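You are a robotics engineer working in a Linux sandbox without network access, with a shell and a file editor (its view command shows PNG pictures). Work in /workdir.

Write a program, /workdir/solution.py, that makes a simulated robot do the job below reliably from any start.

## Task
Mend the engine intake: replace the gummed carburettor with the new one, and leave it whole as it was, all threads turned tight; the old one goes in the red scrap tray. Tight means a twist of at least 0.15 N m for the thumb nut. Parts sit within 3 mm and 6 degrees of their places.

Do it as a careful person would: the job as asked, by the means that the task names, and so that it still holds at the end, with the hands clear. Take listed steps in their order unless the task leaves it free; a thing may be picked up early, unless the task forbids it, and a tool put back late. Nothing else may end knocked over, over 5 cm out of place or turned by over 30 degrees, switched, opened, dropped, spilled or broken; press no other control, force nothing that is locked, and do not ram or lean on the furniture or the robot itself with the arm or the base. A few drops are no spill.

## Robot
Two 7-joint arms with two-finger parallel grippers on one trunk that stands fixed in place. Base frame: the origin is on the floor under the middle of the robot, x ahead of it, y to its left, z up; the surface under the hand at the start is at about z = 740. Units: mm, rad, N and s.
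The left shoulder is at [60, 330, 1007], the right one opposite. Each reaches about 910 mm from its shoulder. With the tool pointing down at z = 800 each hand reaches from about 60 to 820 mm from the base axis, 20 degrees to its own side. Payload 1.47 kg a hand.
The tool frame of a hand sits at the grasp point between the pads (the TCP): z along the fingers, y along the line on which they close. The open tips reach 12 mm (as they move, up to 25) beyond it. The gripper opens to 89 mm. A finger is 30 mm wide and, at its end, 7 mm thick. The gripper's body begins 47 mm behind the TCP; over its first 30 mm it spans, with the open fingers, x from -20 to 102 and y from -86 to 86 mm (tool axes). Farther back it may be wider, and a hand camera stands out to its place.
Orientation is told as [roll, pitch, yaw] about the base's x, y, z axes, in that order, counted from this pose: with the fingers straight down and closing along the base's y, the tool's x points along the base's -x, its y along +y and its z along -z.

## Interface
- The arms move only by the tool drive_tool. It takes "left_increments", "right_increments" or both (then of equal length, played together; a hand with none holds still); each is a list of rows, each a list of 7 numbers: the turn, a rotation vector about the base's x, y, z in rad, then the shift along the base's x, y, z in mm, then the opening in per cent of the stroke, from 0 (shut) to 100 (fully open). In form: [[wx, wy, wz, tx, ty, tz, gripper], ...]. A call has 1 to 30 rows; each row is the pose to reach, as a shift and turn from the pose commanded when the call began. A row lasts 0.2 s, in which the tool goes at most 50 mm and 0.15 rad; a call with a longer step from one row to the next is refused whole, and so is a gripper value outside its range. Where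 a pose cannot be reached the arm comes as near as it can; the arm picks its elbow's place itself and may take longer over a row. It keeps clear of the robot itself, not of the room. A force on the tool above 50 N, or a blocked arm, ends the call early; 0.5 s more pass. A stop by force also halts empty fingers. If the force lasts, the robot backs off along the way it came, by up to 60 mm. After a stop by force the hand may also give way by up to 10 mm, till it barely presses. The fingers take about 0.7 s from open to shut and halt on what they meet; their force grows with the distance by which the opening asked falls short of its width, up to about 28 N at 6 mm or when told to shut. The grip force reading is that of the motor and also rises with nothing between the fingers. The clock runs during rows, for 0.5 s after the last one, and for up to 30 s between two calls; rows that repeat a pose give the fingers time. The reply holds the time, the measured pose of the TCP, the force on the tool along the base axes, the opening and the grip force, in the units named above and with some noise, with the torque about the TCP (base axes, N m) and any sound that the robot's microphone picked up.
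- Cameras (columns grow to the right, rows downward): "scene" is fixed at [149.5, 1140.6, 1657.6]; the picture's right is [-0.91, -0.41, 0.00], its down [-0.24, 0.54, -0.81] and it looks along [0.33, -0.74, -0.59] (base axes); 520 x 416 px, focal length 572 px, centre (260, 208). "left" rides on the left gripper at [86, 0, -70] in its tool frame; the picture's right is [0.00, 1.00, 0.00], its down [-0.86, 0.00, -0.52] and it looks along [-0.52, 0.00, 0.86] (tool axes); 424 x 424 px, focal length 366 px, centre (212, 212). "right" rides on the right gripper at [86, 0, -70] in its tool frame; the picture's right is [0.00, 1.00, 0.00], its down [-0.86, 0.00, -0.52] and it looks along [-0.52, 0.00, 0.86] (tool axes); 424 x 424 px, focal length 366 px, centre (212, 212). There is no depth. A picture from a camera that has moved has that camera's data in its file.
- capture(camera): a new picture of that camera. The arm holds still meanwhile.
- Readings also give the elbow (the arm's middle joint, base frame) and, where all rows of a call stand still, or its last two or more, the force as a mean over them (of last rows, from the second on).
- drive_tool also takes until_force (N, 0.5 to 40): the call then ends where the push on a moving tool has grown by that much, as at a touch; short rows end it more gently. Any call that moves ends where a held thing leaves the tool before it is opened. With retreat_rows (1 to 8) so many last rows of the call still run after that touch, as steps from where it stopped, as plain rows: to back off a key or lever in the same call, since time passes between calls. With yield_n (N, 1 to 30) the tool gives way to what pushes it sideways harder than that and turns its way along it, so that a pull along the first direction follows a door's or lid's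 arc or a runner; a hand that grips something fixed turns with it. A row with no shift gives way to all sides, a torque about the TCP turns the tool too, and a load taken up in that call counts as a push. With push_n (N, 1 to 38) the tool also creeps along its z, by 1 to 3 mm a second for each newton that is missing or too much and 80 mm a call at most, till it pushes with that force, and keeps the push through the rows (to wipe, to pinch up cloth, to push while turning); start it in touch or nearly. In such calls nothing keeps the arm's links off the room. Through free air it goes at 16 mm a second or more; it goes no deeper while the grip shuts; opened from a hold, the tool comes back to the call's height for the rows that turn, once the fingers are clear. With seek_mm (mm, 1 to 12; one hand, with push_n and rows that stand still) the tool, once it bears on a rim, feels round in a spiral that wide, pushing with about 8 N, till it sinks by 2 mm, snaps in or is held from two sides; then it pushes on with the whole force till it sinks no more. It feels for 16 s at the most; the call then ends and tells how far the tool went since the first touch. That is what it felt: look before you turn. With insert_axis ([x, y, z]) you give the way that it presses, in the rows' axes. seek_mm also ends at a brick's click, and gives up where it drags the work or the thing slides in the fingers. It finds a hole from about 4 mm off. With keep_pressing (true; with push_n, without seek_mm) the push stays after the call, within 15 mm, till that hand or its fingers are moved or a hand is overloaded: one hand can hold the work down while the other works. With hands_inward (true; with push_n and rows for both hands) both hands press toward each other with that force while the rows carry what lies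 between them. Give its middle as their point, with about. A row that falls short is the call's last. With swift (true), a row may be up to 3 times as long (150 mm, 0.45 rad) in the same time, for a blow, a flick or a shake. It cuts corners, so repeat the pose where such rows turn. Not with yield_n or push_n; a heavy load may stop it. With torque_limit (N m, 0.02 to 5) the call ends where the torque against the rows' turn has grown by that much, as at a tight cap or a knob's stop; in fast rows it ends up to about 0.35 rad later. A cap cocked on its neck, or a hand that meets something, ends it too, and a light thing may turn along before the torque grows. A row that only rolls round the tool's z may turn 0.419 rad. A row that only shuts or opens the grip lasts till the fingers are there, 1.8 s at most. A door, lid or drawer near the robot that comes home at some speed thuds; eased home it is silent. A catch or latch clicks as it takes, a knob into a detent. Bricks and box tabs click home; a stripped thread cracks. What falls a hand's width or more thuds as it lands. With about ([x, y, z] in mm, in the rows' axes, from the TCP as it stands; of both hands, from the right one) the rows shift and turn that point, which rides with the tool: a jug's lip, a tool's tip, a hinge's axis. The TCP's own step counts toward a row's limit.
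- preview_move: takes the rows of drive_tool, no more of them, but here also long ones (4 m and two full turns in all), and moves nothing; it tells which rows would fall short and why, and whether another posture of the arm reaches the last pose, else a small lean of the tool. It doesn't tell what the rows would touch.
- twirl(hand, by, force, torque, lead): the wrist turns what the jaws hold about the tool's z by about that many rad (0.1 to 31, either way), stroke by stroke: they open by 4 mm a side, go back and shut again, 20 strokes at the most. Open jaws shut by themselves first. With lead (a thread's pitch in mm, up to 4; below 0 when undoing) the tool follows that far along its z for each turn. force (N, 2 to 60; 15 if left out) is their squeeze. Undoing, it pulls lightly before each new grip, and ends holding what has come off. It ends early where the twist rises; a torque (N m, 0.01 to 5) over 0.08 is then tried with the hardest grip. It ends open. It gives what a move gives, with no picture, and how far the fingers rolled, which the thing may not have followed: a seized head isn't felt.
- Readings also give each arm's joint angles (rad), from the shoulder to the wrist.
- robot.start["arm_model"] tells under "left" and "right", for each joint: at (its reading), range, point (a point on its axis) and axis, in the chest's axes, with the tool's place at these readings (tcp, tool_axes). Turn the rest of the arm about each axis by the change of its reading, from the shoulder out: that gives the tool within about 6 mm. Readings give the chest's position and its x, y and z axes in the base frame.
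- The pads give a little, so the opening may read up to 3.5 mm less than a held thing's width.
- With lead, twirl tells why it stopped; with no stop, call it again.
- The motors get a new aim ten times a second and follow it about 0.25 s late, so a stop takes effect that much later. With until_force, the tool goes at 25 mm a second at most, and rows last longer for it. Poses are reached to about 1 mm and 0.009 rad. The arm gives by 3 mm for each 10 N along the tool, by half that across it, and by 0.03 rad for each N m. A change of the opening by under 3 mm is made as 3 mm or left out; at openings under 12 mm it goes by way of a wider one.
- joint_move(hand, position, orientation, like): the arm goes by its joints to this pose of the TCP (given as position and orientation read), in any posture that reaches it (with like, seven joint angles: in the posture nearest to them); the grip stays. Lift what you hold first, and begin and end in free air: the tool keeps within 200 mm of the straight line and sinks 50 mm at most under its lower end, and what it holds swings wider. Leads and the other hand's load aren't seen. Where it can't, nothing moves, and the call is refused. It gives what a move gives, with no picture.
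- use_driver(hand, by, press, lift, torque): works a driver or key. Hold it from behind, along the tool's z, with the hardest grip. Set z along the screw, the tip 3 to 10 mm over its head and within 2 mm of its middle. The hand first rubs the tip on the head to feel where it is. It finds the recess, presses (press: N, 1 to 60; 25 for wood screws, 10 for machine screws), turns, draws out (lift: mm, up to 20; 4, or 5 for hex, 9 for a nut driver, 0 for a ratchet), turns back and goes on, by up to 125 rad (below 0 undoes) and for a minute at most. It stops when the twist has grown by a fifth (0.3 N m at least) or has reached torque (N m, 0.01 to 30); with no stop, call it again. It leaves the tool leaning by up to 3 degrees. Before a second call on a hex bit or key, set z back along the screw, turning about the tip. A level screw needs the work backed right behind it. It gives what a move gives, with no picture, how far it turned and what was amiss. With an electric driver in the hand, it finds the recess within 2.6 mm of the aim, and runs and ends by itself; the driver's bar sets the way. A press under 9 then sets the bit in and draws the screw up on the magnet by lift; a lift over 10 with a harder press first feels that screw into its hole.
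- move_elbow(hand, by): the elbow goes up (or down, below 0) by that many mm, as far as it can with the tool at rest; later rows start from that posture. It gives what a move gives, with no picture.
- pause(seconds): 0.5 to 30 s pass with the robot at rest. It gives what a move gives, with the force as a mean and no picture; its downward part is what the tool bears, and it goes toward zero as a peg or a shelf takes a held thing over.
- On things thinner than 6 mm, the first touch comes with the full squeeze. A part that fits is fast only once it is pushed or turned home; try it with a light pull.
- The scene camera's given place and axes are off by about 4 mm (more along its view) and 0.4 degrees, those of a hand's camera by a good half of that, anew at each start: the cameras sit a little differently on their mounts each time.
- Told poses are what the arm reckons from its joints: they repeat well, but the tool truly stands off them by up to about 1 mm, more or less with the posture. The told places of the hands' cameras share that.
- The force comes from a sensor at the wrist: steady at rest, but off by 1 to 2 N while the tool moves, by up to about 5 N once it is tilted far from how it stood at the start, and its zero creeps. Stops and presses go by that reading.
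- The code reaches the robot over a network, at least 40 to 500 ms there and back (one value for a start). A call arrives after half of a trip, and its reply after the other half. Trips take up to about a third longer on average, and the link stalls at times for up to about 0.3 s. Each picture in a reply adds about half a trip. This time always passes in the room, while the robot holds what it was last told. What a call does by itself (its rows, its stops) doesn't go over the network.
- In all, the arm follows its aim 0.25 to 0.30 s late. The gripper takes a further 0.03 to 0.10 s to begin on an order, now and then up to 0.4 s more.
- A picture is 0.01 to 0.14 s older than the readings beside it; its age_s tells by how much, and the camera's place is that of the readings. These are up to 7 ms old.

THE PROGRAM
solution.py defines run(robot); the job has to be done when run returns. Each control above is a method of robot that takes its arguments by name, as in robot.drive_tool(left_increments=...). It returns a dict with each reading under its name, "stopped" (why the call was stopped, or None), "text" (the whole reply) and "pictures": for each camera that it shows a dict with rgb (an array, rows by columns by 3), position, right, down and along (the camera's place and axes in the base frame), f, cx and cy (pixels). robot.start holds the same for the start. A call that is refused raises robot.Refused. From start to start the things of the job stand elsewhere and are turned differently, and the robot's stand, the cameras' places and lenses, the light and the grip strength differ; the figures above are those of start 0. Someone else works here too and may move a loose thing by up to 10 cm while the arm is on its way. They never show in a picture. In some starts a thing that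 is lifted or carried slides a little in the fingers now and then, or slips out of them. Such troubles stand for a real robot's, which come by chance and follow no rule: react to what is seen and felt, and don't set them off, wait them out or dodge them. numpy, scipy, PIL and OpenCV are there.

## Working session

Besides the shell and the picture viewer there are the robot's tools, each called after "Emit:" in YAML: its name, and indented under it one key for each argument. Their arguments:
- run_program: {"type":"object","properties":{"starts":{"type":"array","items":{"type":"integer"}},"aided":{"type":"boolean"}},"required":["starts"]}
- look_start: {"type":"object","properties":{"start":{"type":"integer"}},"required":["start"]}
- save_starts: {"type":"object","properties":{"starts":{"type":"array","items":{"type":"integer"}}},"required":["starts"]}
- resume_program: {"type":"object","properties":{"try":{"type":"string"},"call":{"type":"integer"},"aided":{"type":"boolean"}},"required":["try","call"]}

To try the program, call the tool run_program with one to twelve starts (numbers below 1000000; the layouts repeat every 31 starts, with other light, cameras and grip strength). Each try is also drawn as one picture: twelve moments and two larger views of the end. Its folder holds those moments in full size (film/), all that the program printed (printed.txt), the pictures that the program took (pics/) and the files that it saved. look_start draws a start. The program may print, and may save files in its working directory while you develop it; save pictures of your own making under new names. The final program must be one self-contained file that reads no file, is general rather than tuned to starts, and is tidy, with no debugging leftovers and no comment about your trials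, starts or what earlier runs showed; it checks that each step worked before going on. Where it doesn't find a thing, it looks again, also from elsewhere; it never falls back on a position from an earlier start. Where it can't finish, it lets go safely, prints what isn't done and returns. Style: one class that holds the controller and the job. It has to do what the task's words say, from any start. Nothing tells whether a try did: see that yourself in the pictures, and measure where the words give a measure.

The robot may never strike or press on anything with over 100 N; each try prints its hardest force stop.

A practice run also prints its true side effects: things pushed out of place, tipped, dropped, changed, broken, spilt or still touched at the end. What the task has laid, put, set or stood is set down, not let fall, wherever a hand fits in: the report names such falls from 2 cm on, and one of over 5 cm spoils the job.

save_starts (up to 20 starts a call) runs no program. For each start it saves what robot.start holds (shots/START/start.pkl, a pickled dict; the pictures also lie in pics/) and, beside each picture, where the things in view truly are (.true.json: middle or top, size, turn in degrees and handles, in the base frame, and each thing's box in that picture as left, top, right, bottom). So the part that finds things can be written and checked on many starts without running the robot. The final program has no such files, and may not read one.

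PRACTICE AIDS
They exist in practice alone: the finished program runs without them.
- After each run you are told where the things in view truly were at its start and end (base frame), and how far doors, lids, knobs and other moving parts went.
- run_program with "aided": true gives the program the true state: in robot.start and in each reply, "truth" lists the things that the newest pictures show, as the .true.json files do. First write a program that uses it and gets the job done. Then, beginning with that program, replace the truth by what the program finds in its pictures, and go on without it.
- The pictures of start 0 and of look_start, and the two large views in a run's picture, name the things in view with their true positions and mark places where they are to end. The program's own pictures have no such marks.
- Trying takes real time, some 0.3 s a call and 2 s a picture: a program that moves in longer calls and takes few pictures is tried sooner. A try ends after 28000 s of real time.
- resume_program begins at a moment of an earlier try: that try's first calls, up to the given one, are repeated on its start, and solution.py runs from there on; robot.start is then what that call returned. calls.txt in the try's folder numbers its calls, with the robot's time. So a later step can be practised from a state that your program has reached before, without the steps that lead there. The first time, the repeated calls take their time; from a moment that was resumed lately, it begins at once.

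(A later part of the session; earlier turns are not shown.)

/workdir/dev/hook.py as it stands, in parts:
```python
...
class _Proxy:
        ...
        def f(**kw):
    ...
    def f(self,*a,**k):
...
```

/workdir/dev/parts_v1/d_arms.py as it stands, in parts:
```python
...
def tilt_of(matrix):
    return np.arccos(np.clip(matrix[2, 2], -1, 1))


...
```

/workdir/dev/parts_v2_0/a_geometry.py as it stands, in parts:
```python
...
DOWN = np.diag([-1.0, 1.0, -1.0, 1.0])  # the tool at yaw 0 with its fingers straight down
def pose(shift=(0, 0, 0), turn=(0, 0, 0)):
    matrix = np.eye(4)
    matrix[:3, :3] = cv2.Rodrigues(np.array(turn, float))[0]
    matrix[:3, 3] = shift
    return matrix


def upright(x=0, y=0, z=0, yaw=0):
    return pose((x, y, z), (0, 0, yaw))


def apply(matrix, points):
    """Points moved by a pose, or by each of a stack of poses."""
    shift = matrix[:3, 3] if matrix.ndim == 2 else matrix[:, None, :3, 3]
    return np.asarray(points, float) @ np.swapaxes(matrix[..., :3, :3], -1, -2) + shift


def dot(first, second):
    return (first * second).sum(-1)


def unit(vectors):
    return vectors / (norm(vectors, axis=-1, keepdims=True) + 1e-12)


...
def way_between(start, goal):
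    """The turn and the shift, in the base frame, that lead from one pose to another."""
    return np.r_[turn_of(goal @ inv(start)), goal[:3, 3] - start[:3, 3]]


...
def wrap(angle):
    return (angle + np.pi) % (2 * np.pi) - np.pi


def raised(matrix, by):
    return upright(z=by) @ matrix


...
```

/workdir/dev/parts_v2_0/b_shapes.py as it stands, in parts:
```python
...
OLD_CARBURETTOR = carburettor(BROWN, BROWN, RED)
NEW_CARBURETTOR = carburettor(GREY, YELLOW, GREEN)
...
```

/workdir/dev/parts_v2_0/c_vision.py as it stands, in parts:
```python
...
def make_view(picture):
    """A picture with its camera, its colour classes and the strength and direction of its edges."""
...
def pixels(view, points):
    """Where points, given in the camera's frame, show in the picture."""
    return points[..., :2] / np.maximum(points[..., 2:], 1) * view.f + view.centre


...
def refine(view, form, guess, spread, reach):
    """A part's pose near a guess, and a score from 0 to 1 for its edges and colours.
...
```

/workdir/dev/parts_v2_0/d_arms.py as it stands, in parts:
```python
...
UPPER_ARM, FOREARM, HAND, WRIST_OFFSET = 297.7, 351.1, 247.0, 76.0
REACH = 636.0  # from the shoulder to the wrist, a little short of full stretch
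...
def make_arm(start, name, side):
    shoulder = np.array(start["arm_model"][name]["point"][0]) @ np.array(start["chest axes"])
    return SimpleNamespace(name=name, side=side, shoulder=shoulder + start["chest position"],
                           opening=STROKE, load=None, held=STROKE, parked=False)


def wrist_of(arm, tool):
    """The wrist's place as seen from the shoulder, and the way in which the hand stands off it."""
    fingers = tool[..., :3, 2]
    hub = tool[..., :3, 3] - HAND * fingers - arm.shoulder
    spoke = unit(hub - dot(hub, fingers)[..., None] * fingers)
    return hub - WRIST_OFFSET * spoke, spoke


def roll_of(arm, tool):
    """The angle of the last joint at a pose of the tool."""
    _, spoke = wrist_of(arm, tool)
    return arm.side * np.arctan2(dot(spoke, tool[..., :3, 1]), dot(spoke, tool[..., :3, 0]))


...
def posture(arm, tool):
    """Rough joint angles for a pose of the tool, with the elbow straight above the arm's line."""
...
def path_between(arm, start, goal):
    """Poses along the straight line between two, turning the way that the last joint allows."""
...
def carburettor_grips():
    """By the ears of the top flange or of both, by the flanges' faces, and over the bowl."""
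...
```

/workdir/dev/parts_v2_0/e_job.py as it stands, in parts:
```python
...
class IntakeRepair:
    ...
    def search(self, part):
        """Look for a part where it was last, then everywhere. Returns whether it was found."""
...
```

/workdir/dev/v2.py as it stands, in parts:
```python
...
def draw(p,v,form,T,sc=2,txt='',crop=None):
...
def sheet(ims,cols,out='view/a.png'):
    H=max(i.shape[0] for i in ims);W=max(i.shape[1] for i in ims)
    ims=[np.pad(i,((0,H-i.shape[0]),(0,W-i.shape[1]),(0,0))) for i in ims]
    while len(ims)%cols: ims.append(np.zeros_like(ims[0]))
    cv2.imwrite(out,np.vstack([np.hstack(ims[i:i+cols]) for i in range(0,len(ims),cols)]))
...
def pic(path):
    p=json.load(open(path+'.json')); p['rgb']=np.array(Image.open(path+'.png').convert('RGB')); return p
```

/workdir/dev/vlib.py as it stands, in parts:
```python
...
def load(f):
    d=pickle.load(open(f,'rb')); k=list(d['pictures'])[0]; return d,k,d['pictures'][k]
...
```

```bash
cd /workdir; ls runs/021_start4/pics | grep png | tr '\n' ' '; echo; ls runs/021_start2/pics | grep png | tr '\n' ' '; cat > dev/t15.py <<'EOF'
from v2 import *
import os
def cap(run,n):
    fs=sorted(f[:-4] for f in os.listdir(f'/workdir/runs/{run}/pics') if f.endswith('.png') and not f.startswith('000'))
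    return pic(f'/workdir/runs/{run}/pics/'+fs[n-1])
if __name__=='__main__':
    ims=[]
    for run,n,form,T,flo in [('021_start4',27,OLD_CARBURETTOR,upright(728.8,248.4,793.4,np.radians(-57.3)),744),('021_start2',21,OLD_CARBURETTOR,upright(689.6,121,793.3,np.radians(91.5)),744),('021_start2',14,OLD_CARBURETTOR,upright(569.5,-120.2,865.3,np.radians(-90)),816)]:
        p=cap(run,n); v=make_view(p)
        for yaw in (0,np.pi):
            R,s=refine(v,form,T@upright(yaw=yaw),(20,20,3,1e-6,1e-6,.3),6)
            ims.append(draw(p,v,form,R,3,'%.2f'%s,600))
    sheet([ims[i] for i in (0,2,4,1,3,5)],3)
EOF
python3 dev/t15.py
```

```text
000_left.png 000_right.png 000_scene.png 004_scene.png 009_right.png 014_right.png 020_right.png 026_right.png 037_right.png 042_right.png 046_scene.png 051_left.png 057_left.png 063_left.png 068_left.png 073_left.png 078_left.png 083_left.png 090_right.png 096_left.png 164_right.png 230_right.png 235_right.png 249_right.png 254_right.png 261_left.png 267_right.png 281_right.png 287_left.png 301_left.png 307_left.png 312_left.png 317_left.png 331_left.png 337_right.png 348_right.png 357_right.png 362_right.png 372_right.png 381_right.png 386_right.png 396_right.png 458_right.png 470_right.png 525_left.png 530_left.png 536_right.png 
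000_left.png 000_right.png 000_scene.png 004_scene.png 009_right.png 013_right.png 019_right.png 025_right.png 037_right.png 042_right.png 048_right.png 054_left.png 129_right.png 197_right.png 202_right.png 217_right.png 222_right.png 229_left.png 236_right.png 250_right.png 257_left.png 270_left.png 276_left.png 281_left.png 288_right.png 302_right.png 307_right.png 312_right.png 317_right.png 322_right.png 
```

View /workdir/view/a.png

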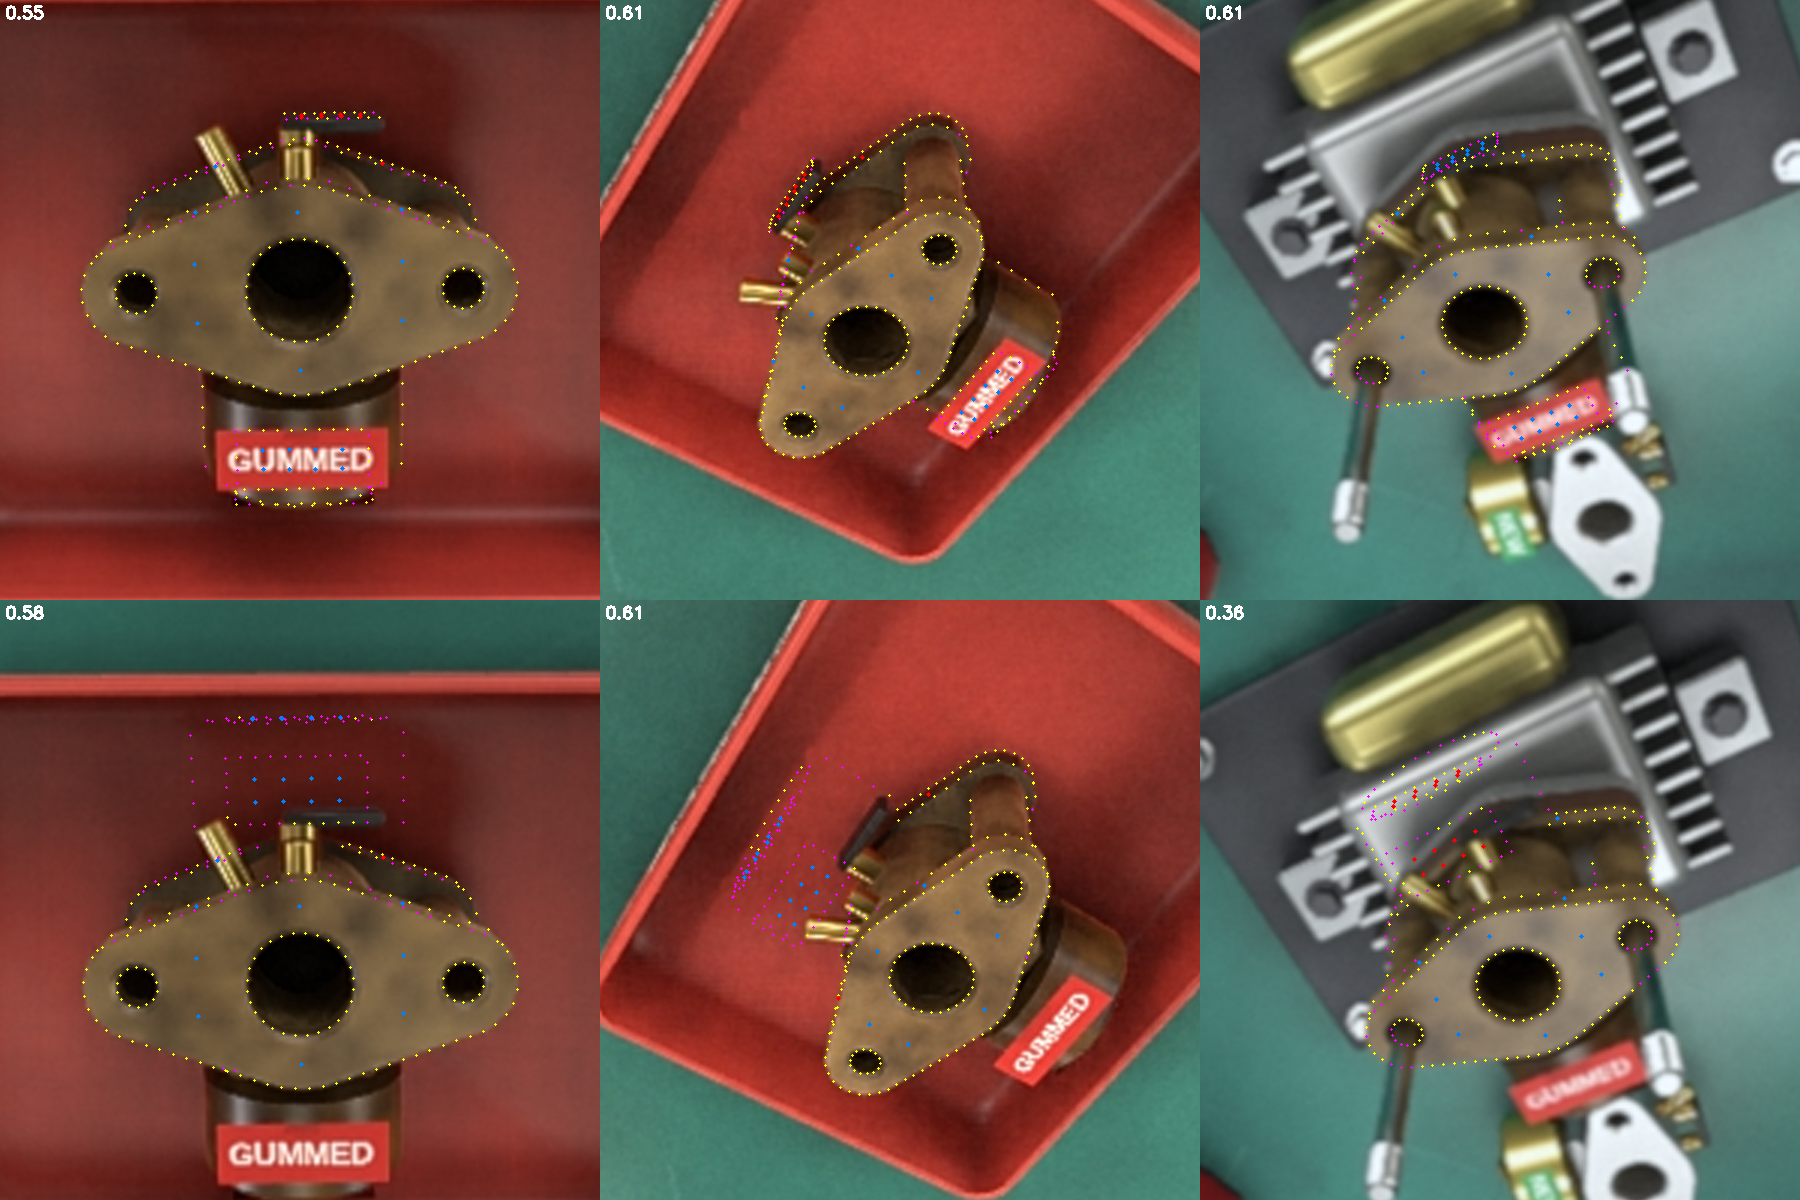

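```bash
cd /workdir; cat > dev/t16.py <<'EOF'
from t15 import *
def rect(p,v,T,z,half=90,sc=5):
    g=np.arange(-half,half,1/sc); X,Y=np.meshgrid(g,-g)
    P=apply(inv(v.pose)@T,np.dstack([X,Y,np.full(X.shape,z)]))
    at=pixels(v,P).astype(np.float32)
    im=cv2.remap(p['rgb'][:,:,::-1].copy(),at,None,cv2.INTER_CUBIC)
    for k in range(-80,81,10):
        c=int((k+half)*sc); cv2.line(im,(c,half*sc-8),(c,half*sc+8),(255,255,0),1); cv2.line(im,(half*sc-8,c),(half*sc+8,c),(255,255,0),1)
    return im
p=cap('021_start2',9); v=make_view(p); T=upright(687,135,775,np.radians(-88))
sheet([rect(p,v,T,0),rect(p,v,T,-31)],2)
exec(open('/workdir/dev/parts/d_arms.py').read())
S=pickle.load(open('/workdir/shots/2/start.pkl','rb')); arm=make_arm(S,'right',-1); arm.roll=2.658
def tool(p,e): return pose(p,Rotation.from_euler('xyz',e).as_rotvec())@DOWN
for pz,r in (((330.2,-49.9,1039.8),1.709),((330.2,-49.2,837.6),2.47),((330.9,-49.3,763.6),2.735)):
    t=tool(pz,(-0.003,0.874,2.904)); print('roll model',roll_of(arm,t),'real',r,np.round(posture(arm,t),2))
part=upright(329,-49.3,739.3)@pose(turn=(np.pi,0,0))
a=tool((330.1,-49.2,788.1),(-0.004,0.874,2.908))
for yaw in np.radians(np.arange(0,360,30)):
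  for gr in carburettor_grips():
    g=upright(380,-70,740,yaw)@NEW_CARBURETTOR.rests[2]@gr[0]
    if abs(g[0,3]-380.1)<1 and abs(g[1,3]+93.8)<1 and abs(np.degrees(tilt_of(g))-140)<1:
        path=path_between(arm,a,raised(g,20)); W=np.array([way_between(a,q) for q in path])
        print(np.round(roll_of(arm,g),2),np.round([norm(way_between(x,y)[:3]) for x,y in zip(path,path[1:])],3),np.round(norm(np.diff(W[:16,:3],axis=0),axis=1),3))
EOF
cd dev; python3 t16.py; cp view/a.png ../view/a.png 2>/dev/null; cd ..; python3 dev/t16.py >/dev/null
```

```text
roll model 1.1475171930957244 real 1.709 [ 1.38 -0.38  0.    2.54  0.    1.02  1.15]
roll model 1.5827058910165481 real 2.47 [1.3  0.08 0.   2.73 0.   0.3  1.58]
roll model 1.7484845062579235 real 2.735 [1.27 0.35 0.   2.69 0.   0.05 1.75]
-1.46 [0.076 0.074 0.072 0.07  0.068 0.066 0.064 0.062 0.06  0.058 0.056 0.054
 0.053 0.052 0.051 0.05  0.05  0.05  0.051 0.051 0.052 0.054 0.055 0.057
 0.059 0.061 0.063 0.065 0.067 0.069 0.071 0.073] [0.076 0.074 0.072 0.07  0.068 0.066 0.064 0.062 0.06  0.058 0.056 0.055
 0.053 0.052 0.051]
1.68 [0.123 0.133 0.144 0.156 0.168 0.178 0.183 0.181 0.175 0.164 0.152 0.14
 0.129] [0.123 0.133 0.144 0.156 0.168 0.178 0.183 0.182 0.176 0.165 0.154 0.142
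 0.133]
```

View /workdir/view/a.png

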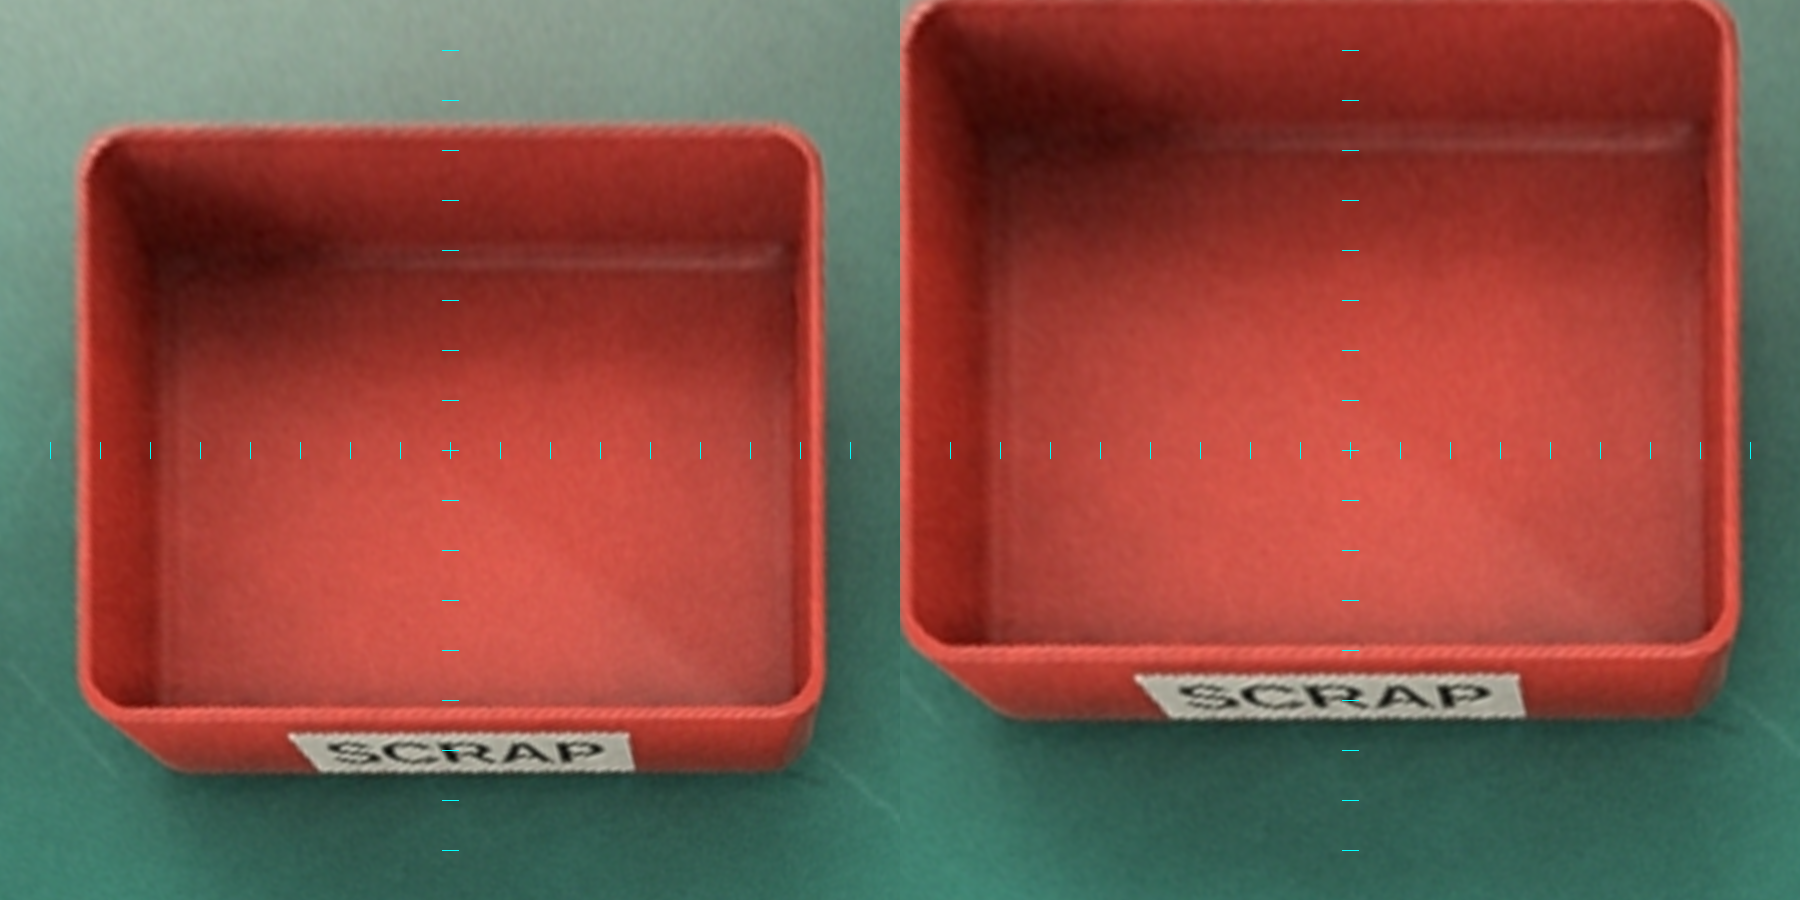

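```bash
cd /workdir; cat > dev/t17.py <<'EOF'
from v2 import *
import re,ast
exec(open('/workdir/dev/parts/d_arms.py').read())
S=pickle.load(open('/workdir/shots/2/start.pkl','rb')); arms={'r':make_arm(S,'right',-1),'l':make_arm(S,'left',1)}
print([j for j in S['arm_model']['left']['range']])
def tool(p,e): return pose(p,Rotation.from_euler('xyz',e).as_rotvec())@DOWN
def fore(wrist):
    span=np.clip(norm(wrist,axis=-1),100,REACH)
    drop=np.arccos((FOREARM**2+span**2-UPPER_ARM**2)/(2*FOREARM*span))
    phi=np.arccos(-wrist[...,2]/norm(wrist,axis=-1))-drop-0.223
    return np.concatenate([unit(wrist[...,:2])*np.sin(phi)[...,None],-np.cos(phi)[...,None]],-1),phi
def roll2(arm,T):
    g=T[:3,2]; hub=T[:3,3]-HAND*g-arm.shoulder; w,_=wrist_of(arm,T)
    for _ in range(2):
        f,phi=fore(w); sp=unit(f-dot(f,g)*g); w=hub-WRIST_OFFSET*sp
    return arm.side*np.arctan2(sp@T[:3,1],sp@T[:3,0]),phi,np.arccos(f@g),norm(w)
seen=set()
for f in sorted(glob.glob('/workdir/runs/0[12]*/log.txt')):
    for l in open(f):
        m=re.search(r'\. (\w+) ([lr]) .*?(\[[-\d., ]+\]) (\[[-\d., e]+\]) F .* q ([-\d.]+) ([-\d.]+)',l)
        if not m: continue
        T=tool(ast.literal_eval(m[3]),ast.literal_eval(m[4])); arm=arms[m[2]]
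        lean=tilt_of(T@DOWN); key=(m[2],*np.round(T[:3,3]/40),*np.round(T[:3,2]*5))
        if lean>0.3 and key not in seen:
            seen.add(key); r2,phi,q6,sp=roll2(arm,T)
            print(f[14:24],m[1],m[2],np.round(T[:3,3]),'lean %.2f q3 %5.2f q7 %5.2f | err old %5.2f new %5.2f phi %.2f q6 %.2f span %.0f/%.0f'%(lean,float(m[5]),float(m[6]),wrap(roll_of(arm,T)-float(m[6])),wrap(r2-float(m[6])),phi,q6,sp,norm(wrist_of(arm,T)[0])))
EOF
python3 dev/t17.py | tail -90
```

```text
[[-3.05433, 3.05433], [-2.02458, 2.05949], [-3.05433, 3.05433], [-0.05236, 3.15905], [-3.05433, 3.05433], [-1.65806, 3.10669], [-3.05433, 3.05433]]
015_start4 joint l [ 475. -248. 1039.] lean 0.40 q3 -0.13 q7  1.06 | err old -0.09 new  0.03 phi 1.56 q6 1.38 span 636/636
015_start4 drive l [ 490. -267.  846.] lean 0.40 q3 -0.14 q7  1.19 | err old -0.13 new  0.05 phi 1.14 q6 0.98 span 614/613
015_start4 drive l [ 489. -269.  800.] lean 0.40 q3 -0.14 q7  1.22 | err old -0.13 new  0.06 phi 1.07 q6 0.91 span 613/611
015_start4 joint l [ 724.  256. 1040.] lean 0.40 q3 -0.14 q7  0.85 | err old -0.13 new  0.03 phi 1.35 q6 1.07 span 577/576
015_start4 drive l [726. 254. 866.] lean 0.40 q3 -0.16 q7  0.97 | err old -0.19 new  0.07 phi 0.93 q6 0.67 span 532/529
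015_start4 drive l [726. 254. 846.] lean 0.40 q3 -0.16 q7  0.97 | err old -0.19 new  0.08 phi 0.89 q6 0.63 span 530/527
015_start4 drive l [726. 254. 810.] lean 0.40 q3 -0.17 q7  1.00 | err old -0.20 new  0.09 phi 0.83 q6 0.57 span 529/525
016_start9 joint l [ 587.  176. 1040.] lean 0.40 q3  0.05 q7 -0.10 | err old  0.03 new  0.01 phi 1.16 q6 0.77 span 448/448
016_start9 drive l [589. 179. 845.] lean 0.40 q3 -0.01 q7 -0.17 | err old  0.09 new  0.03 phi 0.62 q6 0.22 span 386/386
016_start9 drive l [588. 179. 800.] lean 0.40 q3  0.02 q7 -0.19 | err old  0.11 new  0.09 phi 0.50 q6 0.10 span 383/383
016_start9 pause l [588. 179. 860.] lean 0.40 q3 -0.01 q7 -0.16 | err old  0.07 new  0.01 phi 0.66 q6 0.26 span 387/387
016_start9 drive l [ 588.  179. 1109.] lean 0.40 q3 -0.01 q7 -0.09 | err old  0.02 new -0.00 phi 1.36 q6 0.96 span 487/487
017_start1 joint r [ 630. -420. 1040.] lean 0.39 q3 -0.18 q7  0.53 | err old -0.13 new  0.00 phi 1.20 q6 0.85 span 481/481
017_start1 drive r [ 630. -420.  845.] lean 0.40 q3 -0.21 q7  0.65 | err old -0.20 new  0.07 phi 0.70 q6 0.35 span 423/420
017_start1 drive r [ 631. -421.  845.] lean 0.40 q3 -0.21 q7  0.64 | err old -0.20 new  0.08 phi 0.70 q6 0.35 span 424/421
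017_start1 drive r [ 631. -421.  799.] lean 0.40 q3 -0.23 q7  0.68 | err old -0.22 new  0.11 phi 0.61 q6 0.27 span 424/419
017_start1 drive r [ 639. -116.  923.] lean 0.40 q3  0.07 q7  0.42 | err old -0.16 new -0.03 phi 0.91 q6 0.53 span 469/468
017_start1 drive r [647. 158. 841.] lean 0.40 q3  0.24 q7  0.16 | err old -0.15 new -0.15 phi 1.04 q6 0.64 span 599/599
017_start1 drive r [648. 158. 810.] lean 0.40 q3  0.23 q7  0.17 | err old -0.16 new -0.15 phi 0.98 q6 0.59 span 598/598
017_start1 drive r [647. 158. 874.] lean 0.40 q3  0.25 q7  0.15 | err old -0.14 new -0.13 phi 1.10 q6 0.70 span 601/601
017_start1 drive r [ 643.  154. 1041.] lean 0.40 q3  0.27 q7  0.09 | err old -0.08 new -0.08 phi 1.54 q6 1.14 span 636/636
018_start0 drive l [408. -49. 796.] lean 1.10 q3  0.52 q7 -2.45 | err old  0.63 new -0.08 phi 0.58 q6 1.24 span 457/436
018_start0 drive l [408. -48. 771.] lean 1.10 q3  0.51 q7 -2.48 | err old  0.62 new -0.09 phi 0.54 q6 1.22 span 461/440
018_start0 drive l [431. -10. 787.] lean 1.10 q3  0.48 q7 -2.46 | err old  0.59 new -0.09 phi 0.57 q6 1.28 span 465/446
018_start0 drive l [431.  -9. 887.] lean 1.10 q3  0.53 q7 -2.32 | err old  0.62 new -0.06 phi 0.76 q6 1.37 span 455/436
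018_start0 drive l [ 431.  -10. 1040.] lean 1.10 q3  0.56 q7 -2.08 | err old  0.66 new -0.02 phi 1.09 q6 1.54 span 477/459
019_start0 joint l [ 424.  -88. 1040.] lean 0.42 q3 -0.18 q7 -1.10 | err old -0.18 new  0.04 phi 1.44 q6 1.64 span 588/586
019_start0 drive l [424. -89. 834.] lean 0.42 q3 -0.18 q7 -0.95 | err old -0.20 new  0.06 phi 0.92 q6 1.15 span 528/525
019_start0 joint l [ 431.  -71. 1040.] lean 0.42 q3 -0.06 q7 -0.46 | err old -0.07 new  0.01 phi 1.62 q6 2.00 span 634/634
019_start0 drive l [449. -92. 834.] lean 0.42 q3 -0.03 q7 -0.39 | err old -0.08 new  0.01 phi 1.12 q6 1.51 span 599/599
019_start0 joint l [ 441.  -48. 1040.] lean 0.42 q3  0.03 q7  0.25 | err old  0.04 new -0.01 phi 1.62 q6 2.03 span 633/633
019_start0 drive l [469. -76. 834.] lean 0.41 q3  0.04 q7  0.21 | err old  0.03 new -0.01 phi 1.16 q6 1.57 span 609/609
019_start0 joint l [ 472.  -51. 1040.] lean 0.41 q3  0.21 q7  0.94 | err old  0.13 new -0.05 phi 1.51 q6 1.78 span 612/611
019_start0 drive l [472. -51. 833.] lean 0.41 q3  0.19 q7  0.81 | err old  0.14 new -0.07 phi 0.98 q6 1.27 span 552/550
019_start0 joint l [ 456.  -31. 1040.] lean 0.41 q3  0.33 q7  1.54 | err old  0.26 new -0.03 phi 1.30 q6 1.29 span 518/515
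019_start0 drive l [456. -31. 834.] lean 0.41 q3  0.32 q7  1.35 | err old  0.29 new -0.09 phi 0.78 q6 0.83 span 457/451
019_start0 drive l [442. -70. 830.] lean 1.09 q3  0.24 q7 -2.39 | err old  0.52 new -0.04 phi 0.80 q6 1.46 span 535/522
019_start0 drive l [469. -48. 846.] lean 1.08 q3  0.23 q7 -2.38 | err old  0.49 new -0.04 phi 0.86 q6 1.52 span 548/537
019_start0 drive l [469. -48. 946.] lean 1.08 q3  0.26 q7 -2.24 | err old  0.50 new -0.04 phi 1.04 q6 1.63 span 551/540
019_start0 drive l [ 468.  -48. 1041.] lean 1.08 q3  0.29 q7 -2.09 | err old  0.50 new -0.03 phi 1.24 q6 1.76 span 568/558
021_start2 joint r [ 330.  -50. 1040.] lean 0.87 q3  0.50 q7  1.71 | err old -0.56 new  0.13 phi 1.15 q6 1.22 span 334/314
021_start2 drive r [330. -49. 838.] lean 0.87 q3  0.74 q7  2.47 | err old -0.89 new -0.05 phi 0.56 q6 0.91 span 291/260
021_start2 drive r [331. -49. 764.] lean 0.87 q3  0.68 q7  2.73 | err old -0.99 new -0.07 phi 0.36 q6 0.87 span 307/272
021_start2 drive r [330. -49. 788.] lean 0.87 q3  0.70 q7  2.66 | err old -0.96 new -0.07 phi 0.42 q6 0.87 span 299/265
021_start4 joint l [ 491. -276. 1040.] lean 0.35 q3  0.05 q7 -0.09 | err old -0.00 new -0.02 phi 1.54 q6 1.20 span 635/635
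021_start4 drive l [ 499. -289.  843.] lean 0.35 q3  0.06 q7 -0.09 | err old -0.01 new -0.03 phi 1.08 q6 0.73 span 605/605
021_start4 drive l [ 500. -287.  799.] lean 0.35 q3  0.06 q7 -0.10 | err old -0.01 new -0.04 phi 0.99 q6 0.65 span 602/602
021_start4 drive l [726. 245. 847.] lean 0.34 q3 -0.51 q7  0.69 | err old  0.08 new  0.29 phi 0.93 q6 0.70 span 540/539
021_start4 drive l [726. 245. 810.] lean 0.34 q3 -0.49 q7  0.69 | err old  0.09 new  0.32 phi 0.85 q6 0.63 span 538/536
021_start4 drive l [725. 245. 872.] lean 0.34 q3 -0.52 q7  0.69 | err old  0.07 new  0.27 phi 0.98 q6 0.75 span 542/541
021_start4 drive l [ 725.  245. 1039.] lean 0.34 q3 -0.55 q7  0.67 | err old  0.03 new  0.16 phi 1.39 q6 1.15 span 589/589
021_start4 joint l [ 692.   70. 1040.] lean 0.35 q3 -0.20 q7  1.28 | err old -0.07 new  0.05 phi 1.58 q6 1.50 span 636/635
021_start4 drive l [706.  65. 843.] lean 0.35 q3 -0.20 q7  1.41 | err old -0.11 new  0.08 phi 1.10 q6 1.04 span 601/599
021_start4 drive l [704.  67. 798.] lean 0.35 q3 -0.20 q7  1.44 | err old -0.11 new  0.09 phi 1.01 q6 0.95 span 596/594
021_start4 drive l [ 498. -286.  868.] lean 0.35 q3  0.33 q7  0.04 | err old -0.14 new -0.17 phi 1.12 q6 0.77 span 604/604
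```

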